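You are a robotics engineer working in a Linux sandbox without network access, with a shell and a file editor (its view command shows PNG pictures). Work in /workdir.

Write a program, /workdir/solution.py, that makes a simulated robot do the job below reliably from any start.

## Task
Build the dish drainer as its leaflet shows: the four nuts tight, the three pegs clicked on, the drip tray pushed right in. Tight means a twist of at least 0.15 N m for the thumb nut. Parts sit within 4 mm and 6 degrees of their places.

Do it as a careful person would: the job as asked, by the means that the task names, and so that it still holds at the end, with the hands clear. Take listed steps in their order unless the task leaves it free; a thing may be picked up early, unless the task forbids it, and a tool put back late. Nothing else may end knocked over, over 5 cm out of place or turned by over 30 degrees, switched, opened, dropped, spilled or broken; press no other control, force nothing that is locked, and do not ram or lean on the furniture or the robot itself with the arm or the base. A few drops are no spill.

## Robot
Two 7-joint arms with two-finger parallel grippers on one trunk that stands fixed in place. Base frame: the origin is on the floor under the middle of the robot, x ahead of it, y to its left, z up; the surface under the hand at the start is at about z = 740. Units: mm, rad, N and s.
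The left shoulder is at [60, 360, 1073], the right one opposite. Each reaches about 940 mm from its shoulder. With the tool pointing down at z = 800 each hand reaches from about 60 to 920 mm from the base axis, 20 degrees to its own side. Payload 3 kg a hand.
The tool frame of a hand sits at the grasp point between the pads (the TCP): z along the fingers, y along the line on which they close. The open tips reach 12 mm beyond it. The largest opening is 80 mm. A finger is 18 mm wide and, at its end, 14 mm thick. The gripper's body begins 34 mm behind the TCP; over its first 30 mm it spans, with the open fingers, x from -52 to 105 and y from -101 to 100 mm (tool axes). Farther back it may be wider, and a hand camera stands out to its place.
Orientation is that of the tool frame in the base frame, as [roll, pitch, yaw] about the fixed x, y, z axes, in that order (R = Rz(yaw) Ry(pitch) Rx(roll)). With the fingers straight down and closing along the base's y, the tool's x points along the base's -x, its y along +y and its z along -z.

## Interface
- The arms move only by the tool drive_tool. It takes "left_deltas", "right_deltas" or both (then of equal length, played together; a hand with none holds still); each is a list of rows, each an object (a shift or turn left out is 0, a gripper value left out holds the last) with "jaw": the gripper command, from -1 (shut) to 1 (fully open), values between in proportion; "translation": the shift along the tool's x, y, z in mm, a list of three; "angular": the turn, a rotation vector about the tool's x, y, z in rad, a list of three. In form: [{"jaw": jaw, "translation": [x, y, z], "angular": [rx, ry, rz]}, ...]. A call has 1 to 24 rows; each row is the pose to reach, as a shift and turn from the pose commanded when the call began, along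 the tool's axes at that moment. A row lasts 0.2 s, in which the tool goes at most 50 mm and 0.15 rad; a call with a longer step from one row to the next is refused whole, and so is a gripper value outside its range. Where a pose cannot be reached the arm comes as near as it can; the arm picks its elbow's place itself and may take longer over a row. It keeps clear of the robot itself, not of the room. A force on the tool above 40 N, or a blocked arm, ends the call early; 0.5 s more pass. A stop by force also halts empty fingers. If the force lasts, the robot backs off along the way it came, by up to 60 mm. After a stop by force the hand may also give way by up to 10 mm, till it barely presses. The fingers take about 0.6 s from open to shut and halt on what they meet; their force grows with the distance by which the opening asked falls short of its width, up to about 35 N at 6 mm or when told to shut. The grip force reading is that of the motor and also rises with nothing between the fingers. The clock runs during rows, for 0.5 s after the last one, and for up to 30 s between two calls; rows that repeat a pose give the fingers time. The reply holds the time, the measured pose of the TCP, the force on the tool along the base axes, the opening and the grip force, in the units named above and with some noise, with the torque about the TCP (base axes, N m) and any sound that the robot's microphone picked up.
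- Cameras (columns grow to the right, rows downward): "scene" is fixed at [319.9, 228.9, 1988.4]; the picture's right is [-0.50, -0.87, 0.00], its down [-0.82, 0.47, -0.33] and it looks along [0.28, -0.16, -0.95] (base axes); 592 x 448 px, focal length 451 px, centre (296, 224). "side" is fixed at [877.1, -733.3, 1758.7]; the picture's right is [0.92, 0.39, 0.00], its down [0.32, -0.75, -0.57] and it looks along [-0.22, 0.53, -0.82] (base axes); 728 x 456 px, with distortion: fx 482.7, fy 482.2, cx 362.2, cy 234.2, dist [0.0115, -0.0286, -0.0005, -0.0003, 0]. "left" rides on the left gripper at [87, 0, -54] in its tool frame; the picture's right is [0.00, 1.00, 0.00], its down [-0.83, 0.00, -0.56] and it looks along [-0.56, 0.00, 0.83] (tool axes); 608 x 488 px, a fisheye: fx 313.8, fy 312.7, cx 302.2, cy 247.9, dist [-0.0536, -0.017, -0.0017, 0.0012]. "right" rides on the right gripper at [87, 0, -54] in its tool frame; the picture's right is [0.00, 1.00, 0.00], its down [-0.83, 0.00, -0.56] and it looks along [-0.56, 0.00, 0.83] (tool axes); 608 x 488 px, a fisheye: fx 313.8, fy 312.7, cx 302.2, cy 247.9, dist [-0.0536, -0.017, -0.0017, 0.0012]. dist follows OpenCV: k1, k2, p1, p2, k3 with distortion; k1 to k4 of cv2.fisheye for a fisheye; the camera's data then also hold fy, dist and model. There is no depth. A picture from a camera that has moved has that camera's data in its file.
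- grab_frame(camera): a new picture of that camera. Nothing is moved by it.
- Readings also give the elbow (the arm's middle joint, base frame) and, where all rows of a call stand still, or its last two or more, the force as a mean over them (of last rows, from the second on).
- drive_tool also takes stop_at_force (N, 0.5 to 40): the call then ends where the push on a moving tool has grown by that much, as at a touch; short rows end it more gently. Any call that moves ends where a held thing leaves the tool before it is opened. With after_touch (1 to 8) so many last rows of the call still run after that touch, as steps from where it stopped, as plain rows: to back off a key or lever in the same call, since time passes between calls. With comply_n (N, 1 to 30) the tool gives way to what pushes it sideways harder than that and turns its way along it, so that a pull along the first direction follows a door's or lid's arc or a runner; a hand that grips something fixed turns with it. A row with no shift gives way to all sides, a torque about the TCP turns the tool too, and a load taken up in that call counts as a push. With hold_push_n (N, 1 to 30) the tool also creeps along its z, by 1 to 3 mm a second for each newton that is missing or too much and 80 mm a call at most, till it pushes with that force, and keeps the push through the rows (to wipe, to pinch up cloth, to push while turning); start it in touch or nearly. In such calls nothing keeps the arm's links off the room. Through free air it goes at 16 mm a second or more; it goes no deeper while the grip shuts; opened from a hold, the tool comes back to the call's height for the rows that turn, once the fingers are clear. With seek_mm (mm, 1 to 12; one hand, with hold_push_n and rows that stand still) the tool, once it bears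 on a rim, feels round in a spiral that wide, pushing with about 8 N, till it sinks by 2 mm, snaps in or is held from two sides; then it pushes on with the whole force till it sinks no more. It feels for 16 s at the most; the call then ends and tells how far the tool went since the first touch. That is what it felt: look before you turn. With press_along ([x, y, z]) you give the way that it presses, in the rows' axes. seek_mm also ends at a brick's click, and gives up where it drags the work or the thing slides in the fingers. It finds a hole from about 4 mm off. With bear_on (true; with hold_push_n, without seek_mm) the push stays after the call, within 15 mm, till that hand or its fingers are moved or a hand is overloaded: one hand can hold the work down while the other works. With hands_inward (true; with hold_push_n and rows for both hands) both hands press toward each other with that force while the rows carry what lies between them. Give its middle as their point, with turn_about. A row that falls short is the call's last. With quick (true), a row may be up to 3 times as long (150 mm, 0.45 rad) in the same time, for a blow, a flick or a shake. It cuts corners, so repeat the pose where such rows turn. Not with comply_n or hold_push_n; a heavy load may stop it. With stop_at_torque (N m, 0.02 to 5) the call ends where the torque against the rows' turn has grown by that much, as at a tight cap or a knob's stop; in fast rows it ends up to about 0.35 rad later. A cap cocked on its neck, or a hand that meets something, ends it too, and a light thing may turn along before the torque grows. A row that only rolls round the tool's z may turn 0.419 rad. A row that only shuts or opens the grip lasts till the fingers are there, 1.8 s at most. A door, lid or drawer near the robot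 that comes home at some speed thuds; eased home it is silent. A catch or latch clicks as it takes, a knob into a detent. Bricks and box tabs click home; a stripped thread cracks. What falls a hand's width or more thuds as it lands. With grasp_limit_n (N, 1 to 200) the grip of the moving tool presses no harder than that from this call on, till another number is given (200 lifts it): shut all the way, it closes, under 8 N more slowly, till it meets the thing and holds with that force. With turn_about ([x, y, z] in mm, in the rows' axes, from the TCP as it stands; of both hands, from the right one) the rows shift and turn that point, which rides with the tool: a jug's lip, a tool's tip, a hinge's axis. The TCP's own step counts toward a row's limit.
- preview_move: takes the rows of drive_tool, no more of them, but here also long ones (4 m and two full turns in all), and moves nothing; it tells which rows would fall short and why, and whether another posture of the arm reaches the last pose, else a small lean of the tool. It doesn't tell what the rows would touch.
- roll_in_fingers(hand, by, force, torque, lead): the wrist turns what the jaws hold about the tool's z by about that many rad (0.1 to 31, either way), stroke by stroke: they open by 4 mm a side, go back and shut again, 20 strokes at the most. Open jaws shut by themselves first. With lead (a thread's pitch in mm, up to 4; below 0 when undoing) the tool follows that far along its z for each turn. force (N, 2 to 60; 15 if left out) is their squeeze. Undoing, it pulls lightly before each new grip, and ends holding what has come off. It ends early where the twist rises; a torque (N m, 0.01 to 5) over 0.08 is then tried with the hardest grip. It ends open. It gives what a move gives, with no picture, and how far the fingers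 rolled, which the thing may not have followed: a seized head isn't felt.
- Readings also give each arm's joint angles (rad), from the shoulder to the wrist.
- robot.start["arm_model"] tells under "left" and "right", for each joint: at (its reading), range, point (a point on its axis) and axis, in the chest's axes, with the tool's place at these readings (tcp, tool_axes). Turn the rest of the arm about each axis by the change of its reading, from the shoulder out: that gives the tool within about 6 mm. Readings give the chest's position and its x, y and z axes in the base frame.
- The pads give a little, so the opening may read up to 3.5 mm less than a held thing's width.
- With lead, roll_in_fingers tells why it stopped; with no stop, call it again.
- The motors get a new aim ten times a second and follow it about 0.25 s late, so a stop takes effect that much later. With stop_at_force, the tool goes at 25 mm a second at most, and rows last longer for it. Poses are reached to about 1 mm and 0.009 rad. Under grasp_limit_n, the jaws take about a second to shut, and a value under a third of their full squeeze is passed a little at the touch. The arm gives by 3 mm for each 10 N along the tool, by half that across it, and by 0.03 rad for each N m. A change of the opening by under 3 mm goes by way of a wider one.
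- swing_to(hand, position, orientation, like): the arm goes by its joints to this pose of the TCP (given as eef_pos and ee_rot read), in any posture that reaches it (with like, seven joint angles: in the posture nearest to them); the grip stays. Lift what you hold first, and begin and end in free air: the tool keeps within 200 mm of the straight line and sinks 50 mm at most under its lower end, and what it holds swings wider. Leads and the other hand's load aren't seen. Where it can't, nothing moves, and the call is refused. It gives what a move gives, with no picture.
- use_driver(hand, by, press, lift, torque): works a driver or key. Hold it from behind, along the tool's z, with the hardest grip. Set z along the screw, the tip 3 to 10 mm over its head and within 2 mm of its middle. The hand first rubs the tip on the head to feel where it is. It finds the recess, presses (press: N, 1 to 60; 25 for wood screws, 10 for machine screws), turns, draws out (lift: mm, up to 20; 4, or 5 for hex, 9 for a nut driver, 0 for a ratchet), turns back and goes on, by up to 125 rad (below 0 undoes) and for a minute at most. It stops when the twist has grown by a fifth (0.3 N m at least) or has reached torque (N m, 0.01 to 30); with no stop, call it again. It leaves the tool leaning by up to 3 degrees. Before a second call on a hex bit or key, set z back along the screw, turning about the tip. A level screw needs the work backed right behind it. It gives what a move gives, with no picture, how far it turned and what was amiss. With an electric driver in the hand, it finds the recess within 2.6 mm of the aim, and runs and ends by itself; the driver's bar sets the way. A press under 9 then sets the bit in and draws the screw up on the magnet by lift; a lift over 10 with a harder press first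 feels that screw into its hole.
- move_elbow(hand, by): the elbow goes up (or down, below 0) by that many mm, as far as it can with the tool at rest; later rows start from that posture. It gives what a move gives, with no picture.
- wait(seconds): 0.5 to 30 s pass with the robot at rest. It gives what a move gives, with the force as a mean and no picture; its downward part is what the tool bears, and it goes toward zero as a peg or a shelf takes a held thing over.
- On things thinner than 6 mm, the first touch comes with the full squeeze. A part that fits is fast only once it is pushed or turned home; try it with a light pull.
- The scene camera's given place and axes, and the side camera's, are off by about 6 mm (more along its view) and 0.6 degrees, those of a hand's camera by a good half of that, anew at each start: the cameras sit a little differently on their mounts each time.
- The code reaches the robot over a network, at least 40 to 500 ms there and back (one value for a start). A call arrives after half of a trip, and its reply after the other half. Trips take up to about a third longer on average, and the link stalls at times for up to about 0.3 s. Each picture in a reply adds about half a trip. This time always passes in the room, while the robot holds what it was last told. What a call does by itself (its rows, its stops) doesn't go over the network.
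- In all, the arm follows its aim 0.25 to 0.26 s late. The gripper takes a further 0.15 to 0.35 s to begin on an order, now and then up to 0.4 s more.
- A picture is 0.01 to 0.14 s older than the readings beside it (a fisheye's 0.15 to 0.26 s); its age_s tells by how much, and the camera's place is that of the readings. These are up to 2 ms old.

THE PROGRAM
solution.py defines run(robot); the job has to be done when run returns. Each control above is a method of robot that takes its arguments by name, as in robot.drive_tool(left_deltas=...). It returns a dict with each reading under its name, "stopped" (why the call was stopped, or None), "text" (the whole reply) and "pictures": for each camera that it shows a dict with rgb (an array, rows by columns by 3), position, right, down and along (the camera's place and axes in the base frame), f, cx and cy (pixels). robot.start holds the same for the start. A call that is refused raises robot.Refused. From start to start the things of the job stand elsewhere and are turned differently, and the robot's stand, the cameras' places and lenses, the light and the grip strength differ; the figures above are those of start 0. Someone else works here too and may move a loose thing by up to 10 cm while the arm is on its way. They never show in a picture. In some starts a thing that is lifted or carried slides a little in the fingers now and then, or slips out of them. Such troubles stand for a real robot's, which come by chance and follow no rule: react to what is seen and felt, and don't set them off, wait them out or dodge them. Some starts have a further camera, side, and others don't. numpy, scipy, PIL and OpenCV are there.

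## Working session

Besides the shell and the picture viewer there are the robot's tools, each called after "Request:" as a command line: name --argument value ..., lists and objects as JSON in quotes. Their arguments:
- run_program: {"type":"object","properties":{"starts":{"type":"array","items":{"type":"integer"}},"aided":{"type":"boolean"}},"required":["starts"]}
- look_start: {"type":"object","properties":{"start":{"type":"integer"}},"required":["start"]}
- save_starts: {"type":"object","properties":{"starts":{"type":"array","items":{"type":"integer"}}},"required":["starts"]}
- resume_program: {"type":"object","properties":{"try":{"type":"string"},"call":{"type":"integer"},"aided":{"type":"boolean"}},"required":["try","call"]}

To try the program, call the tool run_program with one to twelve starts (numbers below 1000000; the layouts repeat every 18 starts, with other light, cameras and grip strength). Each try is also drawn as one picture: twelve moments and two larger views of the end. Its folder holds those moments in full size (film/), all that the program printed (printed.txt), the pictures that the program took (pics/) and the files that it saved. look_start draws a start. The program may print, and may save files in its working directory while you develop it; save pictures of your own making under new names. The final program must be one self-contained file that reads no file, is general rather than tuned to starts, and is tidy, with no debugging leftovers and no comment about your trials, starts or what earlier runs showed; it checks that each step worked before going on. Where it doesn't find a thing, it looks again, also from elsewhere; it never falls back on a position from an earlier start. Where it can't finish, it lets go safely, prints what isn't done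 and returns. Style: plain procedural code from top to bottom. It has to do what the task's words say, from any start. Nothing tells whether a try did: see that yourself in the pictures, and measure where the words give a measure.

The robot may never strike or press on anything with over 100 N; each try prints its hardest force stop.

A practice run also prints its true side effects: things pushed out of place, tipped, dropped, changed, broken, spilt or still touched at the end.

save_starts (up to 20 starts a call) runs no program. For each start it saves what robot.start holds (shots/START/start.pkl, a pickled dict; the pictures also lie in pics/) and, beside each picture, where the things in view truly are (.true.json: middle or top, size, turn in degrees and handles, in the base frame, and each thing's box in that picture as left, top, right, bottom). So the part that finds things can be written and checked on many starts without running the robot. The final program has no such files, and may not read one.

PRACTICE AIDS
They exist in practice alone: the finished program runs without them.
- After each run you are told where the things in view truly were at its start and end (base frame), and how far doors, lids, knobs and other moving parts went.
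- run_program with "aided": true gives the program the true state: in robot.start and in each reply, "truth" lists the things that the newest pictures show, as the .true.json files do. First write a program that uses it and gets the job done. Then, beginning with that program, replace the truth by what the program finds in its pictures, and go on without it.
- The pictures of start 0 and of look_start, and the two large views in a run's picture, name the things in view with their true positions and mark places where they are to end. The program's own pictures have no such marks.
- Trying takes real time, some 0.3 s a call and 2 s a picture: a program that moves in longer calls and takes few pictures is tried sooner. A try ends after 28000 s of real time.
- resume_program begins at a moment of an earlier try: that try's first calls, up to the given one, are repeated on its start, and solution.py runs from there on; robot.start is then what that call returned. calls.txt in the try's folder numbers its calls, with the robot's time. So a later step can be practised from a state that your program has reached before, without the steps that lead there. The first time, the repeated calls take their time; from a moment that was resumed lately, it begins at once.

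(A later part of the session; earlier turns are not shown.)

```bash
cd /workdir && cat src/f_handle.py && cat src/z_dev.py
```

```text
# ---------------------------------------------------------------- taking parts and setting them down

# How firmly a part is taken to keep its place in the fingers, along and about the tool's axes.
HELD_FAST, HELD_LOOSELY = np.array([40, 10, 40, 10, 40, 10]), np.array([1, 10, 1, 0.1, 0.1, 10])
STANDOFF = 50.0  # a hand comes to a part, and leaves it, along this much of its own axis


def style(grip, wide, narrow, cost=0.0, roll=0):
    """A way to hold a part: the tool's pose in its axes, the opening before and after, and how much it
    is disliked.  With a roll the hand comes askew, and the part swings into line as the fingers shut."""
    return {'grip': grip, 'reach': grip @ turn(x=roll), 'wide': wide, 'narrow': narrow, 'cost': cost + abs(roll) / 12}


def across(point, back, pitches, wide, narrow, cost=0.0, yaws=(0,), rolls=(0,)):
    """Grips at a point of an upright part, pitched either way, with the tool so far back from there."""
    return [style(shift(*point) @ pointing(yaw, pitch) @ shift(z=-back), wide, narrow, cost + abs(pitch) / 40, roll)
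            for pitch in np.union1d(pitches, np.negative(pitches)) for yaw in yaws for roll in rolls]


STYLES = {
    'frame': [style(shift(8.4, 85 * s, FRAME_RIM) @ turn(x=-12 * s) @ shift(z=-14) @ pointing(yaw), 28, 3.5)
              for s in (-1, 1) for yaw in (0, 180)],
    'basket': [style(shift(x, 85 * s, BASKET_RIM) @ turn(x=-7.7 * s) @ shift(z=-10) @ pointing(yaw), 24, 3, cost)
               for x, s, cost in ((25.3, -1, 0), (8.4, 1, 2)) for yaw in (0, 180)],
    'tray': [style(shift(119.5 * s, y, 16.5 + abs(pitch) / 12) @ pointing(90, pitch), 20, 3, abs(y + 30) / 100 + abs(pitch) / 30)
             for s in (-1, 1) for y in (-50, -30, -10) for pitch in (-18, 0, 18)]
            + [style(shift(x, -83.5, 17) @ pointing(yaw), 18, 3, 0.4 + abs(x) / 100) for x in (-55, 0, 55) for yaw in (0, 180)],
    'cup': [way for y, z in ((0, 88), (-20, 88), (20, 88), (-28, 92), (28, 92))
            for way in across((0, y, z), 0, (0, 12, 19, 26, 38), 76, 56, abs(y) / 50 + (z - 88) / 8, (90,))]
           + [way for x in (0, -11, 11) for way in across((x, 41, 93), 0, (0, 25), 22, 2, 2, (0, 180), (0, -14, 14))],
    'post': across((0, 0, 140), 0, (0, 15, 28, 40), 36, 12) + across((0, 0, 130), 8, (55, 70, 90), 30, 12, 1),
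    'peg': across((0, 0, 44), 0, (0, 15, 30), 34, 12) + across((0, 0, 14), 6, (65, 75, 90), 38, 21, 1),
    'nut': across((0, 0, 8.5), 6, (0,), 42, 25) + across((0, 0, 8.5), 6, (15, 30, 45, 60, 75, 90), 40, 25, 1.5)
           + across((0, 0, 8.5), 10, (0, 15, 30, 45), 40, 25, 1.8),
}
# The tray is pushed by its handle with the leading edges of both fingertips.
TRAY_PUSH = [style(shift(*TRAY_HANDLE) @ pointing(yaw, pitch) @ shift(9 * np.sign(pitch), 0, -12), 16, 16)
             for yaw, pitch in ((90, 17), (90, 24), (90, 32), (270, -9), (270, -18), (270, -28))]


def spins(kind):
    """The turns about its own axis that leave a part looking the same."""
    return np.array([turn(z=360 * k / SYMMETRY[kind]) for k in range(SYMMETRY[kind])])


def plan(thing, paths, styles=None, lifted=True, things=None):
    """The easiest way to grip a part and lead it along one of these paths of poses, or None."""
    kind, things, best = thing['kind'], things or others(thing), {'cost': np.inf}
    routes = np.array([np.array(path) @ spin for path in paths for spin in spins(kind)])
    for way in sorted(styles or STYLES[kind], key=lambda way: way['cost']):
        for hand in SIDE:
            cost = way['cost'] + 0.2 * (hand != S['hand'])
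            if cost >= best['cost']:
                continue
            poses = thing['pose'] @ spins(kind) @ way['reach']
            taking = np.max([effort(hand, T, way['wide'], things)
                             for T in (poses, poses @ shift(z=-STANDOFF), raised(poses, lifted * lift(kind)))], 0)
            if cost + taking.min() >= best['cost']:
                continue
            poses = routes @ way['grip']
            leading = effort(hand, poses.reshape(-1, 4, 4), way['wide'], things).reshape(len(routes), -1).max(1)
            inward = spot(S['frame']['pose']) - poses[:, 0, :3, 3]
            leading += 0.25 * (1 + np.sum(poses[:, 0, :3, 0] * inward, 1) / np.linalg.norm(inward, axis=1))
            cost += taking.min() + leading.min()
            if cost < best['cost']:
                path, spin = divmod(leading.argmin(), SYMMETRY[kind])
                best = {'cost': cost, 'hand': hand, 'style': way, 'from': thing['pose'] @ spins(kind)[taking.argmin()],
                        'path': path, 'spin': spins(kind)[spin]}
    return best if 'hand' in best else None


def lift(kind):
    """How far a part is raised before it is carried anywhere."""
    return max(45, ENTRY[kind] + 25)


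def close_on(thing, way):
    """Brings the hand round a part, if that is still where it was seen, and shuts it."""
    hand, kind, wide = way['hand'], thing['kind'], way['style']['wide']
    target = way['from'] @ way['style']['reach']
    travel(hand, target @ shift(z=-STANDOFF), wide)
    pics = unhidden([picture(hand)], thing)
    T = fit(pics, kind, thing['pose'], (0, 1), (5, 3, 2))
    if 'seat' not in thing and (agreement(pics, kind, T, 3.5) < 0.45 or apart(T, thing['pose'])[0] > 3.5):
        raise Trouble('the %s is no longer where it was seen' % kind)
    if move(hand, target, stride=12, rest=1, stop_at_force=8) and apart(tool(hand), target)[0] > 6:
        raise Trouble('the fingers met something on their way to the %s' % kind)
    if not S['reading']['stopped']:
        settle(hand, target, within=0.5)
    narrow = way['style']['narrow']
    if not max(narrow / 3, narrow - 3) < grip(hand, 0, grasp_limit_n=200) < narrow + 4:
        grip(hand, wide)
        raise Trouble('the fingers did not get the %s' % kind)
    miss = inv(target) @ tool(hand)
    thing.update(pose=way['from'], home=way['from'], style=way['style'],
                 grip=way['style']['grip'] @ shift(*spot(miss) * [1, 0, 1]) @ turn(y=np.degrees(rotvec(miss)[1])))


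def take(thing, paths):
    """Picks a part up in such a way that it can go along one of the paths.  Gives that way, or None."""
    locate(thing)
    way = plan(thing, paths)
    if way:
        close_on(thing, way)
        S['load'] = thing
        if move(way['hand'], raised(aim(way['hand']), lift(thing['kind'])), stride=12, rest=1, stop_at_force=20):
            raise Trouble('the %s is caught on something' % thing['kind'])
        regard()
    return way


def regard(margin=0.05):
    """Notes how the load really sits in the fingers.  That it has slid or swung is believed if this
    fits the picture better by the margin.  Gives the picture."""
    hand, load = S['hand'], S['load']
    kind, pics = load['kind'], [picture(hand)]
    at = pics[0]['tool']
    T = fit(pics, kind, at @ inv(load['grip']), ANY_WAY, (3, 2, 2), stiffness=HELD_FAST, about=at)
    share = agreement(pics, kind, T) + margin
    slides = [raised(T, -drop) for drop in (0, 4, 9, -5)]
    swings = [at @ turn(*size * way) @ inv(load['grip']) for size in (5, 10, 15, 20) for way in np.vstack([np.eye(3)[:2], -np.eye(3)[:2]])]
    for k, guess in enumerate(slides + swings):
        if k >= len(slides) and share > 0.8:
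            break
        guess = fit(pics, kind, guess, ANY_WAY, (10, 6, 4, 3, 2, 2), stiffness=HELD_LOOSELY, about=at)
        if agreement(pics, kind, guess) > max(share, SURE):
            T, share = guess, agreement(pics, kind, guess)
    load.update(pose=T, grip=inv(T) @ at)
    return pics


def height_over(goal):
    return S['load']['pose'][2, 3] - goal[2, 3]


def lower(goal, entry, limit=4):
    """Lets the load down toward its goal until it bears, well aimed from this height on."""
    hand, G = S['hand'], S['load']['grip']
    above = raised(goal, entry + 4) @ G
    if not move(hand, above, stride=8, rest=1, stop_at_force=limit + 1):
        settle(hand, above, spot(inv(G)), within=0.35)
        move(hand, raised(aim(hand), -entry - 8), stride=3, rest=2, stop_at_force=limit)


def sink(goal):
    """Lowers the load into what guides it, feeling round for the opening if need be.  Tells whether it is in."""
    hand, kind = S['hand'], S['load']['kind']
    lower(goal, ENTRY[kind])
    if kind != 'basket' and max(GUIDED[kind], ENTRY[kind] - 8) < height_over(goal) < ENTRY[kind] + 8:
        drive(hand, [aim(hand)] * 2, hold_push_n=5, seek_mm=4, press_along=(-tool(hand)[2, :3]).tolist())
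    if height_over(goal) > GUIDED[kind] or kind == 'basket':
        regard(margin=0)
    return height_over(goal) < GUIDED[kind] and (kind != 'basket' or lean(S['load']['pose']) < 1.5)


def release():
    """Opens the hand and draws it back."""
    hand, load = S['hand'], S['load']
    S['load'] = None
    grip(hand, load['style']['wide'])
    move(hand, aim(hand) @ shift(z=-STANDOFF), stride=15)


def put_down(goal):
    """Sets the load down where nothing has to fit, or a post into a holder."""
    hand, load = S['hand'], S['load']
    if load['kind'] == 'frame':
        load['grip'] = load['style']['grip']
    travel(hand, raised(goal, lift(load['kind'])) @ load['grip'])
    if load['kind'] == 'frame':
        move(hand, raised(goal, -3) @ load['grip'], stride=6, rest=2, stop_at_force=15)
    elif load['kind'] == 'post':
        sink(goal)
    else:
        lower(goal, 3)
    release()
    load['pose'] = goal


def free_places(thing):
    """Poses on bare, flat ground in which a small part is out of the way and easy to reach."""
    size = np.linalg.norm((points_of([thing]) - middle(thing))[:, :2], axis=1).max()
    flat = (S['off_boards'] < -size - 5) | (S['off_boards'] > size + 15) & (S['off_table'] < -size)
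    site = distance_from(area(*[apply(S['site'], block(*box)) for box in SITE]))
    room = np.minimum(distance_from(footprints(others(thing))), site - 40) - size
    score = np.where(flat & (room > 25), np.minimum(room, 60) - np.linalg.norm(GRID - [540, -300], axis=2) / 10, -np.inf)
    rest = placed(thing['pose'] if lean(thing['pose']) > 60 else turn(z=heading(thing['pose'])), [0, 0, 0])
    rest = shift(*-apply(rest, MIDDLE[thing['kind']])[:2], -apply(rest, cloud(thing['kind']))[:, 2].min()) @ rest
    places = []
    while score.max() > -np.inf and len(places) < 5:
        cell = np.unravel_index(score.argmax(), score.shape)
        places += [shift(*GRID[cell], ground(GRID[cell])) @ turn(z=yaw) @ rest
                   for yaw in (range(0, 360, 45) if lean(rest) > 60 or thing['kind'] == 'cup' else [0])]
        score[np.linalg.norm(GRID - GRID[cell], axis=2) < 50] = -np.inf
    return places


def set_aside(thing):
    """Moves a nut, a peg or the cup to a free place."""
    places = free_places(thing)
    way = places and take(thing, [[place, raised(place, lift(thing['kind']))] for place in places])
    if not way:
        raise Trouble('the %s cannot be moved to a free place' % thing['kind'])
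    put_down(places[way['path']] @ way['spin'])


def hover(base, seat, height):
    """Holds the load this high over its seat on the base, with a fresh look at both.  Gives the seat's pose."""
    hand, load, checked = S['hand'], S['load'], False
    for _ in range(5):
        target = raised(base['pose'] @ seat, height) @ load['grip']
        if apart(tool(hand), target)[0] > 20:
            travel(hand, target)
        else:
            move(hand, target, stride=8, swing=3, rest=2)
        pics = regard()
        if agreement(pics, load['kind'], load['pose'], 2.5) < 0.35:
            raise Trouble('the %s is not seen well enough in the fingers' % load['kind'])
        if not follow_drainer(pics) and not checked:
            checked = locate_drainer()
        far, angle = apart(raised(base['pose'] @ seat, height), load['pose'])
        if far < 3 and angle < 1.5:
            return base['pose'] @ seat
    raise Trouble('the %s cannot be lined up with its place' % load['kind'])

import pickle, time, sys, traceback
np.set_printoptions(suppress=True, linewidth=200, precision=2)
L, R = 'left', 'right'
ORIGIN = {'drainer frame': (-28.5, 0, -36), 'drainer drip tray': (0, 16, -12), 'upper basket': (0, 8.5, -26.3), 'drainer cutlery cup': (0, 0, -50),
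          'square post': (0, 0, -83.5), 'thumb nut': (0, 0, -9.4), 'glass peg': (0, 0, -31)}
KIND = {'drainer frame': 'frame', 'drainer drip tray': 'tray', 'upper basket': 'basket', 'drainer cutlery cup': 'cup', 'square post': 'post', 'thumb nut': 'nut', 'glass peg': 'peg'}
def truth(name, T=None):
    out = []
    for t in T or S['robot'].start['truth']:
        if name in t['name'] and t['name'] in ORIGIN:
            P = shift(*t['centre']) @ turn(z=t['yaw']) @ shift(*ORIGIN[t['name']]); P[2, 3] = t['foot_top_z'][0]; out.append(P)
    return out
def pp(T): return '%s y%.1f t%s' % (spot(T).round(1), heading(T), np.degrees(np.arcsin(np.clip(T[:2, 2], -1, 1))).round(1))
def now(): return '%6.1f #%d' % (S['reading']['time_s'], S.get('calls', 0))
import builtins
def log(*a):
    if 'fake' in sys.argv[0] or '/tmp/' in sys.argv[0]: return builtins.print(now(), '  ' * S.get('depth', 0), *a)
    with open('dev.log', 'a') as f: builtins.print(now(), '  ' * S.get('depth', 0), *a, file=f)
def print(*a, **k):
    builtins.print(*a, **k)
    if 'file' not in k and 'reading' in S: log('PRINT', *a)
def true_near(thing):
    c = middle(thing); T = [t for t in S.get('truth', []) if KIND.get(t['name']) == thing['kind']]
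    if not T: return ''
    t = min(T, key=lambda t: np.linalg.norm(t['centre'] - c)); o = -np.array(ORIGIN[t['name']])
    return 'ERR %s y%.0f tilt %s' % ((apply(thing['pose'], o) - t['centre']).round(1), wrap(heading(thing['pose']) - t['yaw'], 360 / SYMMETRY[thing['kind']]), t['tilt'])
def wrapped(name, before=None, after=None, nest=False):
    f = globals()[name]
    def g(*a, **k):
        if before: before(*a, **k)
        S['depth'] = S.get('depth', 0) + nest
        try: r = f(*a, **k)
        finally: S['depth'] = S.get('depth', 0) - nest
        if after: after(r, *a, **k)
        return r
    globals()[name] = g
def _called(r, name, **k):
    t = S['reading']['text']; h = S['hand']
    rd = S['reading']; rows = k.get(h + '_deltas', [])
    with open('calls.log', 'a') as f:
        print(now(), sys._getframe(2).f_code.co_name, '<'.join(fr.name for fr in traceback.extract_stack()[-4:-12:-1] if fr.name not in ('g', 'follow', 'drive', 'persist', 'build', 'run')), name, h[0], len(rows), rows and np.round(rows[-1].get('translation', 0), 1), {a: b for a, b in k.items() if 'deltas' not in a},
              'STOP ' + r[:90] if r else '', spot(tool(h)), 'F', force(h), 'M', rd[h + '_moment'], 'w', opening(h), 'q', np.round(rd[h + '_joint angles'], 2), 'e', np.round(rd[h + '_elbow']), file=f)
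    extra = [l for l in t.split('\n') if l and not l.startswith(('stops so far', 'stopped', 'left_', 'right_', 'chest', 'time', 'truth', 'the right tool went', 'the left tool went', 'left joints', 'right joints'))]
    if (r and not any(w in r for w in ('force on the tool changed', 'torque grew'))) or extra: log('!', name, (r or '')[:230], extra, spot(tool(h)), force(h))
def _count(*a, **k): S['calls'] = S.get('calls', 0) + 1
wrapped('call', _count, _called)
def picture(hand):
    _count(); r = S['robot'].grab_frame(camera=hand); S['truth'] = r.get('truth', [])
    pic = prepared(hand, r['pictures'][hand], opening(hand))
    with open('shot_%04d.pkl' % S['calls'], 'wb') as f:
        pickle.dump({'pic': {k: v for k, v in r['pictures'][hand].items() if k != 'rgb'}, 'png': cv2.imencode('.png', pic['rgb'])[1], 'hand': hand, 'truth': S['truth'],
                     'read': {k: v for k, v in S['reading'].items() if k not in ('pictures', 'truth')},
                     'S': {k: S.get(k) for k in ('camera', 'mount', 'things', 'load', 'frame', 'table', 'calibrated', 'neutral', 'hand')}}, f)
    return pic
def checkpoint(step, *a):
    log('==', step.__name__, *a); S['step'] = step.__name__, a, len(mounted('peg'))
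    with open('state_%04d.pkl' % S.get('calls', 0), 'wb') as f:
        pickle.dump({k: v for k, v in S.items() if k not in ('robot', 'reading', 'clouds', 'truth')}, f)
wrapped('persist', checkpoint)
wrapped('calibrate', None, lambda r, pics: log('calibrated', pp(S['frame']['pose']), {h: (m * [1, 1, 1, 1e3, 1e3, 1e3]).round(1) for h, m in S['mount'].items()}))
wrapped('search', None, lambda r, kind, *a: log('found', kind, [pp(t['pose']) for t in r]))
wrapped('choose_site', None, lambda r: log('site', pp(r[0]), [t['kind'] for t in r[1]]))
wrapped('locate', None, lambda r, t: log('located', t['kind'], pp(t['pose']), '%.2f' % agreement(r, t['kind'], t['pose']), true_near(t)))
wrapped('find_again', lambda t: log('FIND AGAIN', t['kind']))
wrapped('locate_drainer', lambda: log('LOCATE DRAINER'))
wrapped('set_aside', lambda t: log('set aside', t['kind']), nest=True)
wrapped('recover', lambda: log('RECOVER'), nest=True)
def _closed(r, t, way):
    G = way['style']['grip']; log('closed', way['hand'], t['kind'], 'cost %.1f' % way['cost'], 'pitch %.0f' % (180 - lean(G)), 'w', opening(way['hand']), 'path', way['path'])
wrapped('close_on', None, _closed)
def _regard0(*a, **k): S['g0'] = S['load']['grip']
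wrapped('regard', _regard0, lambda r, *a, **k: log('regard', spot(inv(S['load']['grip']) @ S['g0']).round(1), 'r%s' % np.degrees(rotvec(inv(S['load']['grip']) @ S['g0'])).round(1), '%.2f' % agreement(r, S['load']['kind'], S['load']['pose']), true_near(S['load'])))
def _follow0(pics): S['f0'] = S['frame']['pose']
wrapped('follow_drainer', _follow0, lambda r, pics: log('drainer', pp(inv(S['f0']) @ S['frame']['pose']) if r else 'NOT SEEN', len(pics)))
wrapped('lower', None, lambda r, goal, *a: log('lowered', pp(inv(goal) @ S['load']['pose']), force(S['hand']), bool(S['reading']['stopped'])))
wrapped('click_on', None, lambda r, goal: log('clicked', r, pp(inv(goal) @ S['load']['pose']), force(S['hand'])))
wrapped('push_tray', None, lambda r: log('pushed', r, S['hand'], pp(inv(S['frame']['pose']) @ mounted('tray')[0]['pose'])))
wrapped('seen_on_seat', None, lambda r, t: log('on seat', t['kind'], 'NOT SEEN' if r is None else pp(r), true_near(t)))
def _rolled(r, hand, angle, down=0, regrip=False, **k):
    j = S['reading'][hand + '_joint angles'][6]
    if not regrip: S['turned'] = S.get('turned', 0) + abs(j - S['j0'])
    if r: log('roll stopped', '%.1f' % S['turned'], spot(tool(hand)), force(hand), S['reading'][hand + '_moment'])
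wrapped('roll', lambda hand, *a, **k: S.update(j0=S['reading'][hand + '_joint angles'][6]), _rolled)
wrapped('make_tight', None, lambda r, hand: log('tight', r, 'turned %.1f' % S.pop('turned', 0), 'twist %.2f' % twist(hand), spot(tool(hand)), force(hand)))
```

```bash
cd /workdir && cat src/g_steps.py
```

```text
# ---------------------------------------------------------------- the steps of the leaflet

# The room that the drainer, its cup holder and the tray's way into it take up, in the frame's axes.
SITE = np.array([(-152, 152, -113, 97, 0, 1), (140, 209, -49, 49, 0, 1), (-121, 121, -317, -85, 0, 1)], float)
ELBOW_ROOM = {'nut': 62, 'peg': 62, 'cup': 40, 'post': 40, 'holder': 25, 'tray': 20, 'basket': 20}
TRAY_PATH = np.array([shift(0, -200, 45), shift(0, -200), shift(0, -155)])
TRAY_SLIDE = np.array([shift(y=y) for y in (-160, -100, -70, -40, 0)])
TIGHT = 0.23  # N m
THREAD = 1.0  # mm for each turn


def site_costs(sites, things, slack=0):
    """How badly each of these poses suits the frame, and for each the small parts that would have to make room."""
    feet = np.array([[x, y, 0, 1] for x in (-140, 0, 140) for y in (-85, 0, 85)])
    lane = np.array([[x, y, 0, 1] for x in (-121, 0, 121) for y in (-160, -220, -280, -317)])
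    feet, lane = (sites @ feet.T).transpose(0, 2, 1), (sites @ lane.T).transpose(0, 2, 1)
    clear = np.minimum(on_map('off_boards', feet).min(1) - 12, on_map('off_boards', lane).min(1))
    firm = np.maximum(on_map('off_table', feet).max(1) + 10, on_map('off_table', lane[:, ::4]).max(1) - 25)
    costs = np.where((clear > 14 - slack) & (firm < slack), np.maximum(30 - clear, 0) / 15 + np.maximum(firm + 25, 0) / 25, np.inf)
    blockers = [[] for _ in sites]
    for thing in things:
        points = points_of([thing]) * [1, 1, 0]
        points = points[np.unique(np.round(points / 15), axis=0, return_index=True)[1]]
        for k in np.flatnonzero(np.isfinite(costs)):
            if gap_to_boxes((points - spot(sites[k]) * [1, 1, 0]) @ sites[k, :3, :3], SITE) < ELBOW_ROOM[thing['kind']] - slack:
                costs[k] += 1.5 if thing['kind'] in ('nut', 'peg', 'cup') else np.inf
                blockers[k].append(thing)
    return costs, blockers


def least_effort(hand, kind, path, styles, things):
    """How awkward it is, with the best of these grips, to lead a part along a path of poses."""
    poses = np.array([T @ spin @ way['grip'] for way in styles for spin in spins(kind)[::1 + SYMMETRY[kind] // 8] for T in path])
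    costs = effort(hand, poses, styles[0]['wide'], [thing for thing in things if thing['kind'] != kind])
    return costs.reshape(-1, len(path)).max(1).min()


def choose_site():
    """The pose for the frame, its front toward the robot, in which the rest of the work is easiest."""
    sites = np.array([shift(x, y, S['table']) @ turn(z=yaw)
                      for x in range(520, 760, 25) for y in range(-140, 150, 14) for yaw in range(-108, -71, 9)])
    costs, blockers = site_costs(sites, others(S['frame']))
    costs += np.abs(sites[:, 0, 3] - 570) / 100 + np.abs(sites[:, 0, 0]) * 1.5
    best = (np.inf, None)
    for k in np.argsort(costs)[:40]:
        if costs[k] >= best[0]:
            break
        site, things = sites[k], others(S['frame'], *blockers[k]) + [{'kind': 'frame', 'pose': sites[k]}]
        cost = costs[k] + least_effort('left', 'tray', site @ TRAY_PATH, STYLES['tray'][4::9], things)
        cost += min(least_effort(hand, 'tray', site @ TRAY_SLIDE, TRAY_PUSH, things) for hand in SIDE)
        cost += least_effort('right', 'cup', site @ SEATS['cup'], STYLES['cup'][:9], things)
        for seat in site @ SEATS['basket'][0] @ SEATS['nut']:
            cost += min(least_effort(hand, 'nut', [seat], STYLES['nut'][:1], things) + (hand == 'left') for hand in SIDE)
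        best = min(best, (cost, k), key=lambda item: item[0])
    if best[1] is None:
        raise Trouble('there is no room to build in')
    return sites[best[1]], blockers[best[1]]


def frame_has_room():
    """Whether the frame stands flat on the table, with a free way for the tray."""
    costs, blockers = site_costs(S['frame']['pose'][None], others(S['frame'], *loose('tray')), 10)
    return lean(S['frame']['pose']) < 1 and costs[0] < np.inf and not blockers[0]


def place_frame():
    """Stands the frame where there is room to slide the tray in from its front."""
    frame = S['frame']
    S['site'], blockers = choose_site()
    for thing in blockers:
        set_aside(thing)
    if not take(frame, [[S['site'], raised(S['site'], lift('frame'))]]):
        raise Trouble('the frame is out of reach')
    put_down(S['site'])
    locate(frame)
    if not frame_has_room():
        raise Trouble('the frame does not stand where it should')
    S['site'] = frame['pose'] = on_table(frame['pose'])


def start_tray():
    """Lays the tray before the frame, and leads it by its wall between the legs as far as the hand has room."""
    frame, tray = S['frame'], loose('tray')[0]
    if not frame_has_room():
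        place_frame()
    if max(np.divide(apart(tray['pose'], frame['pose'] @ TRAY_PATH[1]), (15, 4))) > 1:
        if not take(tray, [frame['pose'] @ TRAY_PATH]):
            raise Trouble('the tray cannot be brought to the frame')
        put_down(frame['pose'] @ TRAY_PATH[1])
    if not follow_drainer(locate(tray)):
        locate_drainer()
    if max(np.divide(apart(tray['pose'], frame['pose'] @ TRAY_PATH[1]), (15, 4))) > 1:
        raise Trouble('the tray does not lie before the frame')
    tray['pose'] = on_table(tray['pose'])
    way = plan(tray, [frame['pose'] @ TRAY_PATH[1:]], lifted=False)
    if not way:
        raise Trouble('the tray is out of reach')
    close_on(tray, way)
    hand, G = way['hand'], tray['grip']
    stages = np.array([frame['pose'] @ shift(0, y, 1) for y in range(-200, -99, 5)])
    room = np.isfinite(effort(hand, stages @ G, 20, others(tray))) & (trial(hand, stages @ G, 20, [frame])[1] > 10)
    goal = stages[max(np.cumprod(room).sum() - 1, 9)]
    S['load'] = tray
    move(hand, stages[0] @ G, stride=3, swing=1, rest=1, stop_at_force=4)
    settle(hand, stages[0] @ G, apply(inv(G), [0, 85, 0]), within=0.4)
    for _ in range(3):
        if apart(tool(hand), goal @ G)[0] > 5:
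            move(hand, goal @ G, stride=5, rest=1, stop_at_force=4)
    if apart(tool(hand), goal @ G)[0] > 5:
        move(hand, stages[0] @ G, stride=10)
    release()
    tray['pose'] = on_table(tray['pose'])
    if apart(tray['pose'], goal)[0] > 8:
        raise Trouble('the tray does not go in between the legs')
    tray['seat'] = 0


def seen_on_seat(thing):
    """Looks at a mounted part.  Gives its pose in its seat's axes, or None if it isn't seen there."""
    kind = thing['kind']
    point = TRAY_HANDLE if kind == 'tray' else MIDDLE[kind]
    pics = views(apply(thing['pose'], point), 200, thing)
    if not follow_drainer(pics):
        locate_drainer()
        pics = views(apply(thing['pose'], point), 200, thing)
    pics = unhidden(pics, thing)
    T = fit(pics, kind, thing['pose'], ON_TABLE if kind == 'tray' else LEVEL, (10, 6, 4, 2, 2))
    if agreement(pics, kind, T) < 0.45:
        return None
    thing['pose'] = T
    return inv(base_of(kind)['pose'] @ SEATS[kind][thing['seat']]) @ T


def push_tray():
    """Pushes the tray by its handle up to the stop at the back of the frame.  Tells whether it was felt to stop there."""
    frame, tray = S['frame'], mounted('tray')[0]
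    out = (inv(frame['pose']) @ tray['pose'])[1, 3] - 8
    path = np.array([frame['pose'] @ shift(y=y) for y in np.linspace(out, 0, 7)])
    way = plan(dict(tray, pose=path[0]), [path], TRAY_PUSH, lifted=False, things=others(tray))
    if not way:
        raise Trouble('the handle of the tray is out of reach')
    hand, G = way['hand'], way['style']['grip']
    travel(hand, path[0] @ G @ shift(z=-STANDOFF), way['style']['wide'])
    move(hand, path[0] @ G, stride=12, rest=1, stop_at_force=4)
    reached, before, stopped = out, -np.inf, None
    while before + 2 < reached < -1.5 and apart(tool(hand), frame['pose'] @ shift(y=reached) @ G)[0] < 5:
        stopped = (reached < -8 and move(hand, frame['pose'] @ shift(y=-6) @ G, stride=5, stop_at_force=4)
                   or move(hand, frame['pose'] @ shift(y=5) @ G, stride=1.2, rest=2, stop_at_force=3))
        before, reached = reached, (inv(frame['pose']) @ tool(hand) @ inv(G))[1, 3]
    tray['pose'] = frame['pose'] @ shift(y=np.clip(reached, out + 8, 1))
    move(hand, frame['pose'] @ shift(y=reached - 5) @ G @ shift(z=-STANDOFF), stride=15)
    return stopped and reached > -1.5


def fit_tray():
    """Brings the tray in if it is still loose, and sees to it that it is right in."""
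    if loose('tray'):
        start_tray()
        push_tray()
    tray = mounted('tray')[0]
    for _ in range(3):
        offset = seen_on_seat(tray)
        if offset is not None and offset[1, 3] > -1.5:
            return
        if push_tray():
            return
        if offset is None:
            del tray['seat']
            tray['lost'] = True
            break
    raise Trouble('the tray is not right in')


def base_of(kind):
    return mounted('basket')[0] if kind in ('nut', 'peg') else S['frame']


def fetch(kind, seats):
    """Picks up a part of this kind for one of these seats, making room first if need be.  Gives the way."""
    paths = [[raised(base_of(kind)['pose'] @ seat, z) for z in (4 * (kind == 'nut'), lift(kind))] for seat in seats]
    parts = sorted(loose(kind), key=lambda thing: (lean(thing['pose']) < 45, thing['pose'][0, 3]))
    for thing in parts:
        way = take(thing, paths)
        if way:
            return way
    if kind in ('post', 'basket'):
        raise Trouble('the %s is out of reach' % kind)
    for thing in sorted(loose('nut', 'peg', 'cup'), key=lambda thing: apart(thing['pose'], parts[0]['pose'])[0]):
        if plan(thing, [[place] for place in free_places(thing)]):
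            set_aside(thing)
            break
    raise Trouble('the %s had to be given room first' % kind)


def mount(kind):
    """Brings one more part of this kind onto a free seat."""
    free = [k for k in range(NUMBER[kind]) if k not in [thing['seat'] for thing in mounted(kind)]]
    way = fetch(kind, [SEATS[kind][k] for k in free])
    hand, thing, seat = S['hand'], S['load'], SEATS[kind][free[way['path']]] @ way['spin']
    for _ in range(3):
        goal = hover(base_of(kind), seat, ENTRY[kind] + (8 if kind == 'basket' else 20))
        if sink(goal) and (kind != 'peg' or click_on(goal)):
            break
        move(hand, raised(aim(hand), ENTRY[kind] + 8 - height_over(goal)), stride=8)
    else:
        raise Trouble('the %s does not go into its place' % kind)
    thing['seat'] = free[way['path']]
    if kind == 'nut' and way['style'] is STYLES['nut'][0]:
        S['load'] = None
        return
    release()
    if kind in ('nut', 'peg'):
        return
    thing['pose'] = goal
    offset = seen_on_seat(thing)
    if offset is None or np.linalg.norm(spot(offset)) > 3.3:
        del thing['seat']
        raise Trouble('the %s does not sit in its place' % kind)


def click_on(goal):
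    """Presses the peg down its pin.  Tells whether it has clicked home."""
    hand = S['hand']
    for limit in (13, 20):
        move(hand, raised(aim(hand), -height_over(goal) - limit / 3), stride=1.5, rest=2, stop_at_force=limit)
        if 'heard' in S['reading']['text'] and height_over(goal) < 6:
            return True
    regard()
    return height_over(goal) < 2


def twist(hand):
    """The torque with which the nut resists being tightened."""
    return -np.dot(S['reading'][hand + '_moment'], tool(hand)[:3, 2])


def roll(hand, angle, down=0.0, regrip=False, **options):
    """Rolls the hand about its axis, with a nut or (to grip it anew) round it.  Tells why it stopped, or None."""
    count = int(abs(angle) / 0.41) + 1
    rows = [{'translation': [0, 0, down * k / count], 'angular': [0, 0, angle * k / count]} for k in range(1, count + 1)]
    if regrip:
        rows = [{'jaw': 35 / 40 - 1}] + rows + [rows[-1], dict(rows[-1], jaw=-1)]
    stopped = call('drive_tool', **{hand + '_deltas': rows}, **options)
    S['aim'][hand] = tool(hand)
    return stopped


def fit_nut():
    """Puts one more nut on its stud, runs it down stroke by stroke, and makes it tight."""
    if all('tight' in thing for thing in mounted('nut')):
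        mount('nut')
    nut = next(thing for thing in mounted('nut') if 'tight' not in thing)
    seat = base_of('nut')['pose'] @ SEATS['nut'][nut['seat']]
    if opening(S['hand']) > 30:
        if seen_on_seat(nut) is None:
            del nut['seat']
            raise Trouble('the nut has not stayed on its stud')
        seat = base_of('nut')['pose'] @ SEATS['nut'][nut['seat']]
        nut['pose'] = shift(*spot(nut['pose']))
        way = plan(nut, [[nut['pose']]], STYLES['nut'][:1], lifted=False)
        if not way:
            raise Trouble('the nut is out of reach on its stud')
        close_on(nut, way)
    hand = S['hand']
    sense = np.sign(np.dot(S['robot'].start['arm_model'][hand]['axis'][6], S['robot'].start['arm_model'][hand]['tool_axes'][2]))
    first, last = np.sort(sense * np.array(S['robot'].start['arm_model'][hand]['range'][6])) + [0.3, -0.3]
    centre, preload = spot(tool(hand)), 0.8
    for _ in range(16):
        room = last - sense * S['reading'][hand + '_joint angles'][6]
        down = min(room / (2 * np.pi) * THREAD + preload, tool(hand)[2, 3] - seat[2, 3] - 13.5)
        stopped = room > 0.3 and roll(hand, room, down, stop_at_torque=0.1)
        preload *= room <= 0.3
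        room = last - sense * S['reading'][hand + '_joint angles'][6]
        if not stopped or room < 1.4:
            roll(hand, -2 if stopped else room - (last - first), regrip=True, grasp_limit_n=12)
            settle(hand, placed(pointing(heading(tool(hand) @ inv(pointing(0)))), [*centre[:2], tool(hand)[2, 3]]), within=1.0, tries=1)
        if stopped and make_tight(hand):
            break
    else:
        raise Trouble('the nut does not get tight')
    nut.update(tight=True, pose=seat)
    S['load'] = nut
    release()
    nut['pose'] = seat


def make_tight(hand):
    """Turns a seated nut on in small steps with the hardest grip.  Tells whether the twist has risen enough."""
    grip(hand, 0, grasp_limit_n=200)
    twists = [0, 0]
    for _ in range(20):
        roll(hand, 0.06)
        twists.append(twist(hand))
        if np.mean(twists[-2:]) > TIGHT:
            return True
    return False


def inspect():
    """Looks at every part on the drainer.  Gives the names of those that are not in their places."""
    offsets = [(thing['kind'], seen_on_seat(thing)) for thing in mounted('cup', 'nut', 'peg')]
    return [kind for kind, offset in offsets if offset is None or np.linalg.norm(spot(offset)) > 4]


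def recover():
    """Gets the hand clear after a mishap, and puts back what it holds."""
    hand, load = S['hand'], S['load']
    if load and 'seat' in load:
        release()
    elif load:
        put_down(load['home'])
    else:
        if 5 < opening(hand) < 30:
            grip(hand, opening(hand) + 15)
        if tool(hand)[2, 3] < CEILING - STANDOFF:
            move(hand, aim(hand) @ shift(z=-STANDOFF / 2), stride=10, stop_at_force=10)


def persist(step, *arguments):
    """Does a step, and begins it anew if something goes wrong."""
    for attempt in range(5):
        try:
            if attempt:
                recover()
            if step is not survey and S['frame'].get('lost'):
                locate_drainer()
            return step(*arguments)
        except Trouble as trouble:
            print('Setback: %s.' % trouble)
    raise Trouble


def give_up():
    """Lets go of whatever the hand holds, where it came from or else right below, and clears the table."""
    for step in (recover, let_down, park):
        try:
            step()
        except Trouble as trouble:
            print('Setback: %s.' % trouble)


def let_down():
    if S['load']:
        hand = S['hand']
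        move(hand, raised(aim(hand), S['table'] - 3 - points_of([S['load']])[:, 2].min()), stride=5, stop_at_force=5)
        release()


def build():
    persist(survey)
    persist(place_frame)
    persist(fit_tray)
    persist(mount, 'cup')
    while loose('post'):
        persist(mount, 'post')
    persist(mount, 'basket')
    while loose('nut'):
        persist(fit_nut)
    while loose('peg'):
        persist(mount, 'peg')
    persist(fit_tray)
    for kind in persist(inspect):
        print('Not done: a %s is not seen in its place.' % kind)
    persist(park)


def run(robot):
    S.update(robot=robot, reading=robot.start, table=740.0, clouds={}, things=[], load=None, hand='left')
    S['aim'] = {hand: tool(hand) for hand in SIDE}
    try:
        build()
    except Trouble:
        print('Not done:', ', '.join(thing['kind'] for thing in loose(*SEATS)) or 'the last step')
        give_up()
```

```bash
cd /workdir && cat src/b_shapes.py src/c_see.py
```

```text
# ---------------------------------------------------------------- the parts, as lists of convex pieces
# The drainer's axes: x toward the cup holder, y from the front (tray handle, pegs) to the back.

def rod(a, b, radius, end_radius=None):
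    a, b = np.array(a, float), np.array(b, float)
    sides = 8 if radius < 2.8 else 24
    w = unit(b - a)
    u = unit(np.cross(w, [0, 0, 1] if abs(w[2]) < 0.9 else [0, 1, 0]))
    angle = np.arange(sides)[:, None] * 2 * np.pi / sides
    ring = (np.cos(angle) * u + np.sin(angle) * np.cross(w, u)) * 2 / (1 + np.cos(np.pi / sides))
    return np.vstack([a + radius * ring, b + (end_radius or radius) * ring])


def wire(points, radius):
    return [rod(a, b, radius) for a, b in zip(points, points[1:])]


def lathe(*profile):
    """The convex body through these (radius, height) pairs."""
    return np.vstack([rod((0, 0, z0), (0, 0, z1), r0, r1) for (r0, z0), (r1, z1) in zip(profile, profile[1:])])


def block(x0, x1, y0, y1, z0, z1):
    return np.array([[x, y, z] for x in (x0, x1) for y in (y0, y1) for z in (z0, z1)], float)


def rounded(half_x, half_y, z):
    return np.array([[sx * (half_x - 8 + 8 * np.cos(a)), sy * (half_y - 8 + 8 * np.sin(a)), z]
                     for sx in (-1, 1) for sy in (-1, 1) for a in np.linspace(0, np.pi / 2, 5)])


def wire_basket(rim):
    pieces = []
    for s in (-1, 1):
        pieces += [rod((-130, s * 85, rim), (130, s * 85, rim), 2.5), rod((s * 140, -75, rim), (s * 140, 75, rim), 2.5)]
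        pieces += wire([(-140, s * 40, rim), (-118, s * 40, rim - 28), (118, s * 40, rim - 28), (140, s * 40, rim)], 1.2)
    for x in np.linspace(-118, 118, 15):
        pieces += wire([(x, -85, rim), (x, -81.2, rim - 28), (x, -76, rim - 31), (x, 76, rim - 31),
                        (x, 81.2, rim - 28), (x, 85, rim)], 1.2)
    return pieces


def frame_pieces():
    pieces = [rod((x, y, 0), (x, y, LEG_TOP), 12) for x, y in CORNERS] + wire_basket(FRAME_RIM)
    pieces += wire([(140, -47, FRAME_RIM), (206.5, -47, FRAME_RIM), (206.5, 47, FRAME_RIM), (140, 47, FRAME_RIM)], 2.25)
    for s in (-1, 1):
        pieces += wire([(140, s * 25, FRAME_RIM), (140, s * 25, 14.5), (206.5, s * 25, 14.5), (206.5, s * 25, FRAME_RIM)], 1.8)
        pieces.append(block(s * 122.5, s * 127, -75, 75, 4, 15))
    return pieces + [block(-130, 130, 86.4, 90.8, 4, 15)]


def basket_pieces():
    pieces = [rod((x, y, BASKET_RIM - 3), (x, y, BASKET_RIM + 3), 11.6) for x, y in CORNERS] + wire_basket(BASKET_RIM)
    for x, y in PINS:
        pieces += [block(x - 7.5, x + 7.5, -112.8, -84, 30.1, TAB_TOP), rod((x, y, TAB_TOP), (x, y, PIN_TOP), 3)]
    return pieces


CORNERS = [(-140, 85), (140, 85), (-140, -85), (140, -85)]
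PINS = [(-75, -105.3), (0, -105.3), (75, -105.3)]
LEG_TOP, FRAME_RIM, SOCKET_FLOOR = 72.0, 66.2, 30.0
BASKET_RIM, TAB_TOP, PIN_TOP = 32.4, 34.2, 52.0
SHOULDER, STUD_TOP = 150.0, 167.0
TRAY_HANDLE = (0, -116.8, 14)  # a point on its front face

SHAPES = {
    'frame': frame_pieces(),
    'basket': basket_pieces(),
    'tray': [np.vstack([rounded(121, 85, 15), rounded(121, 85, 0)]), block(-25, 25, -116.8, -110.8, 0, 23),
             block(-25, 25, -111, -80, 0, 3)],
    'cup': [np.vstack([rounded(28.1, 42, 99.5), rounded(26, 40, 3.5)])],
    'post': [block(-6, 6, -6, 6, 0, SHOULDER), lathe((2.9, SHOULDER), (2.9, STUD_TOP - 1.5), (1.9, STUD_TOP))],
    'peg': [lathe((10.7, 0), (10.7, 20), (6.7, 30.3)), lathe((6.7, 30.3), (6, 57), (3.4, 61.7))],
    'nut': [lathe((12.8, 0), (12.8, 15.2), (10, 18.8))],
    'holder': [lathe((12, 0), (12, 30))],
}
MIDDLE = {kind: np.array([0, 0, np.vstack(pieces)[:, 2].max() / 2]) for kind, pieces in SHAPES.items()}
NUMBER = {'frame': 1, 'basket': 1, 'tray': 1, 'cup': 1, 'post': 4, 'peg': 3, 'nut': 4}
SYMMETRY = {'frame': 1, 'basket': 1, 'tray': 1, 'cup': 2, 'post': 4, 'peg': 24, 'nut': 24}

# Where the parts belong: nuts and pegs in the basket's axes, the others in the frame's.
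SEATS = {
    'tray': [shift()],
    'cup': [shift(173.3, 0, 16.5)],
    'post': [shift(x, y, SOCKET_FLOOR) for x, y in CORNERS],
    'basket': [shift(z=SOCKET_FLOOR + SHOULDER - BASKET_RIM + 2.5)],
    'nut': [shift(x, y, BASKET_RIM + 3.5) for x, y in CORNERS],
    'peg': [shift(x, y, TAB_TOP + 1) for x, y in PINS],
}
# How far above its seat a part first meets what guides it, and how far it may stay there once it is guided.
ENTRY = {'frame': 40, 'tray': 5, 'cup': 52, 'post': 42, 'basket': 17, 'nut': 11, 'peg': 17}
GUIDED = {'cup': 20, 'post': 20, 'basket': 3, 'nut': 8.5, 'peg': 14}

# ---------------------------------------------------------------- cameras

def eye(pic):
    """Where the camera is, and its axes as rows, with the correction found for its mount."""
    fix = S['mount'][pic['hand']]
    return pic['position'] + fix[:3] @ pic['axes'], cv2.Rodrigues(-fix[3:])[0] @ pic['axes']


def lens(pic, q):
    """The pixels of points given in the camera's axes."""
    r = np.hypot(q[..., 0], q[..., 1]) + 1e-9
    theta = np.minimum(np.arctan2(r, q[..., 2]), 1.45)
    scale = theta * np.polyval([*pic['dist'][::-1], 1], theta * theta) / r
    return np.stack([q[..., 0] * scale * pic['f'] + pic['cx'], q[..., 1] * scale * pic['fy'] + pic['cy']], -1)


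def project(pic, points):
    centre, axes = eye(pic)
    return lens(pic, (points - centre) @ axes.T)


def sample(image, pixels):
    flat = np.asarray(pixels, np.float32).reshape(-1, 2)
    grid = np.vstack([flat, np.zeros((1000 - len(flat) % 1000, 2), np.float32)]).reshape(-1, 1000, 2)
    values = cv2.remap(image, grid, None, cv2.INTER_LINEAR)
    return values.reshape(-1, *image.shape[2:])[:len(flat)].reshape(pixels.shape[:-1] + image.shape[2:])


def outline(pic, pieces, T, gap=3.0):
    """Points along the silhouette of each piece (in the part's axes), their pixels and outward
    normals, the piece that each belongs to, and the mask of all pieces."""
    own = np.vstack(pieces)
    rays = apply(T, own) - eye(pic)[0]
    rays /= np.linalg.norm(rays, axis=1)[:, None]
    starts = np.cumsum([0] + [len(piece) for piece in pieces])
    ahead = np.add.reduceat(rays, starts[:-1])
    ahead /= np.linalg.norm(ahead, axis=1)[:, None]
    across = np.cross(ahead, [0.6, 0.8, 0.001])
    across /= np.linalg.norm(across, axis=1)[:, None]
    owner = np.repeat(np.arange(len(pieces)), np.diff(starts))
    depth = np.maximum((rays * ahead[owner]).sum(1), 0.02)
    flat = np.stack([(rays * axis[owner]).sum(1) / depth for axis in (across, np.cross(ahead, across))], 1)
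    flat = (flat * 1000).astype(np.float32)
    hulls = [cv2.convexHull(flat[a:b], returnPoints=False)[:, 0] + a for a, b in zip(starts, starts[1:])]
    first = np.concatenate(hulls)
    second = np.concatenate([np.append(hull[1:], hull[0]) for hull in hulls])
    length = np.linalg.norm(rays[first] - rays[second], axis=1) * pic['f']
    count = np.maximum(1, np.round(length / gap)).astype(int)
    edge = np.repeat(np.arange(len(first)), count)
    nth = np.arange(len(edge)) - np.repeat(np.cumsum(count) - count, count)
    step = ((own[second] - own[first]) / count[:, None])[edge]
    points = own[first[edge]] + (nth[:, None] + 0.5) * step
    pixels, corners = project(pic, apply(T, points)), project(pic, apply(T, points - step / 2))
    along = (pixels - corners) / (np.linalg.norm(pixels - corners, axis=1)[:, None] + 1e-12)
    piece = owner[first[edge]]
    mask = np.zeros(pic['rgb'].shape[:2], np.uint8)
    for polygon in np.split(np.round(corners * 16).astype(np.int32), np.flatnonzero(np.diff(piece)) + 1):
        cv2.fillPoly(mask, [polygon], 255, cv2.LINE_8, 4)
    return {'point': points, 'pixel': pixels, 'normal': np.stack([along[:, 1], -along[:, 0]], 1),
            'piece': piece, 'step': step, 'weight': (length / count / gap)[edge]}, mask


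def finger_pieces(width):
    pieces = []
    for s in (-1, 1):
        y = width / 2
        pieces += [block(-9, 9, s * y, s * (y + 15), -7, 12.5),
                   np.vstack([block(-9, 9, s * (y + 8), s * (y + 15), -7, -6), block(-11, 11, s * (y + 12), s * (y + 27), -36, -21)])]
    return pieces


def camera_pose(pic):
    u, _, vt = np.linalg.svd(np.array([pic['right'], pic['down'], pic['along']], float))
    return framed(pic['position'], u @ vt)


def picture(hand):
    return prepared(hand, S['robot'].grab_frame(camera=hand)['pictures'][hand], opening(hand))


def prepared(hand, pic, width):
    """A hand camera's picture with the tool's pose, its colour cues, and the part of it that shows the room."""
    pic = dict(pic, hand=hand, axes=camera_pose(pic)[:3, :3].T, tool=camera_pose(pic) @ inv(S['camera'][hand]))
    smooth = cv2.GaussianBlur(pic['rgb'].astype(np.float32), (0, 0), 0.6)
    red, green, blue = cv2.split(smooth)
    light = smooth.max(2)
    level = max(np.percentile(light[60:-110, 100:-100], 80), 30)
    pic['dark'] = 1 - light / level
    pic['teal'] = ((green + blue) / 2 - red) / level
    pic['blue'] = np.log((blue + 5) / (red + 5))
    pic['any'] = smooth / level
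    free = np.zeros(light.shape, np.uint8)
    cv2.circle(free, (round(pic['cx']), round(pic['cy'])), round(0.98 * pic['f']), 255, -1)
    free[outline(pic, finger_pieces(width) + [block(-20, 20, -102, 102, -45, -33)], pic['tool'], 8)[1] > 0] = 0
    free[round(pic['cy'] + 0.66 * pic['f']):] = 0
    margin = 2 if S['calibrated'] else 16
    pic['free'] = cv2.erode(free, np.ones((2 * margin + 1,) * 2, np.uint8), borderValue=0)
    return pic


def unhidden(pics, subject):
    """The pictures without the places where another thing stands in front of this one."""
    result = []
    for pic in pics:
        camera, hidden = eye(pic)[0], np.zeros_like(pic['free'])
        for thing in S['things']:
            if thing is S['load'] and thing is not subject:
                thing = dict(thing, pose=pic['tool'] @ inv(thing['grip']))
            nearer = np.linalg.norm(middle(thing) - camera) < np.linalg.norm(middle(subject) - camera)
            if thing is not subject and nearer and not thing.get('lost') and shows(pic, points_of([thing])).any():
                hidden |= outline(pic, SHAPES[thing['kind']], thing['pose'], 8)[1]
        result.append(dict(pic, free=pic['free'] & ~cv2.dilate(hidden, np.ones((5, 5), np.uint8))))
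    return result


def shows(pic, points):
    return sample(pic['free'], project(pic, points)) > 250


# ---------------------------------------------------------------- fitting a part's outline to pictures

COLOUR = {'frame': ('dark', 0.05), 'basket': ('dark', 0.05), 'nut': ('dark', 0.05), 'cup': ('teal', 0.03),
          'peg': ('teal', 0.03), 'tray': ('blue', 0.02), 'post': ('any', 0.035)}
ON_TABLE, LEVEL, ANY_WAY = (0, 1, 5), (0, 1, 2, 5), (0, 1, 2, 3, 4, 5)


def edges(image, pixels, normals, reach):
    """How far along each normal the nearest strong fall of the image lies, and how steep it is."""
    offsets = np.arange(-reach - 1, reach + 1.01, 0.5)
    line = pixels[:, None] + offsets[None, :, None] * normals[:, None]
    side = (normals[:, ::-1] * [-1, 1])[:, None]
    profile = sum(sample(image, line + s * side) for s in (-1, 0, 1)) / 3
    fall = profile[:, :-2] - profile[:, 2:]
    if fall.ndim == 3:
        fall = np.linalg.norm(fall, axis=2)
    inner = fall[:, 1:-1]
    score = inner * (inner >= fall[:, :-2]) * (inner > fall[:, 2:]) * np.exp(-0.8 * (offsets[2:-2] / reach) ** 2)
    best, row = score.argmax(1), np.arange(len(pixels))
    a, b, c = fall[row, best], fall[row, best + 1], fall[row, best + 2]
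    vertex = np.clip(0.25 * (a - c) / np.minimum(a - 2 * b + c, -1e-6), -0.25, 0.25)
    return offsets[best + 2] + vertex, b * (score.max(1) > 0)


def matches(pic, kind, T, reach, pieces=None):
    """The visible outline points of a part, with the edge that each finds in the picture."""
    line, mask = outline(pic, SHAPES[kind], T)
    clear = sample(pic['free'], line['pixel']) > 250
    for gap in (2.0, 3.5):
        clear &= sample(mask, line['pixel'] + gap * line['normal']) < 30
    if kind == 'post':  # its ends tell more than its long sides, but its foot may be in a holder or a socket
        line['weight'] *= 1 + 2.5 * (line['step'][:, 2] == 0)
        sleeve = S['table'] + (LEG_TOP - 3 if T[2, 3] > S['table'] + 20 else 45)
        clear &= (apply(T, line['point'])[:, 2] > sleeve) | (lean(T) > 30)
    if pieces is not None:
        clear &= np.isin(line['piece'], pieces)
    line = {key: value[clear] for key, value in line.items()}
    colour, least = COLOUR[kind]
    offset, steep = edges(pic[colour], line['pixel'], line['normal'], reach) if clear.any() else (np.zeros(0),) * 2
    return dict(line, offset=offset, found=steep > least)


def agreement(pics, kind, T, slack=1.3, least=12):
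    """The share of a part's visible outline (counted as no less than so many points) that the
    pictures show in that very place, to within so many pixels."""
    lines = [matches(pic, kind, T, slack + 1.2) for pic in pics]
    good = sum(line['weight'] @ (line['found'] & (np.abs(line['offset']) < slack)) for line in lines)
    return good / max(sum(line['weight'].sum() for line in lines), least)


def fit(pics, kind, T, free=ANY_WAY, reaches=(4, 2.5, 2), pieces=None, mounts=(), stiffness=0.0, about=None):
    """Moves a part along and about the free axes (of the base, or of the pose named) until its outline
    lies on the pictures' edges.  The camera mounts of the hands named are corrected with it."""
    T = T.copy()
    size = 7 + 6 * len(mounts)
    active = list(free) + list(range(6, size))
    moved = np.zeros(size)
    for reach in reaches:
        pivot = shift(*apply(T, MIDDLE[kind])) if about is None else about
        rows, errors, weights = [], [], []
        for pic in pics:
            line = matches(pic, kind, T, reach, pieces)
            line = {key: value[line['found']] for key, value in line.items()}
            centre, axes = eye(pic)
            world = apply(T, line['point'])
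            q = (world - centre) @ axes.T
            slope = np.stack([((lens(pic, q + 0.01 * e) - line['pixel']) * line['normal']).sum(1) * 100 for e in np.eye(3)], 1)
            row = np.zeros((len(q), size))
            row[:, :3], row[:, 6] = slope @ axes @ pivot[:3, :3], 1
            row[:, 3:6] = np.cross(apply(inv(pivot), world), row[:, :3])
            if pic['hand'] in mounts:
                k = 7 + 6 * mounts.index(pic['hand'])
                row[:, k:k + 3], row[:, k + 3:k + 6] = -slope, -np.cross(q, slope)
            rows.append(row[:, active])
            errors.append(line['offset'])
            weights.append(line['weight'])
        J, error, weight = np.vstack(rows), np.concatenate(errors), np.concatenate(weights)
        if len(error) < 10:
            break
        damping = np.array([0.01] * 3 + [10] * 3 + [5] + ([0.1] * 3 + [2e4] * 3) * len(mounts))[active]
        spring = np.append(stiffness * np.repeat([1, 2500], 3), np.zeros(size - 6))[active]
        x = np.zeros(len(active))
        for scale in reach * np.array([1, 0.6, 0.4, 0.3, 0.25, 0.25]):
            w = weight / (1 + ((error - J @ x) / scale) ** 2)
            x = np.linalg.solve(J.T @ (w[:, None] * J) + np.diag(damping + spring), J.T @ (w * error) - spring * moved[active])
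        step = np.zeros(size)
        step[active] = x
        moved += step
        T = pivot @ shift(*step[:3]) @ turn(*np.degrees(step[3:6])) @ inv(pivot) @ T
        for k, hand in enumerate(mounts):
            S['mount'][hand] = S['mount'][hand] + step[7 + 6 * k:13 + 6 * k]
    return T
```

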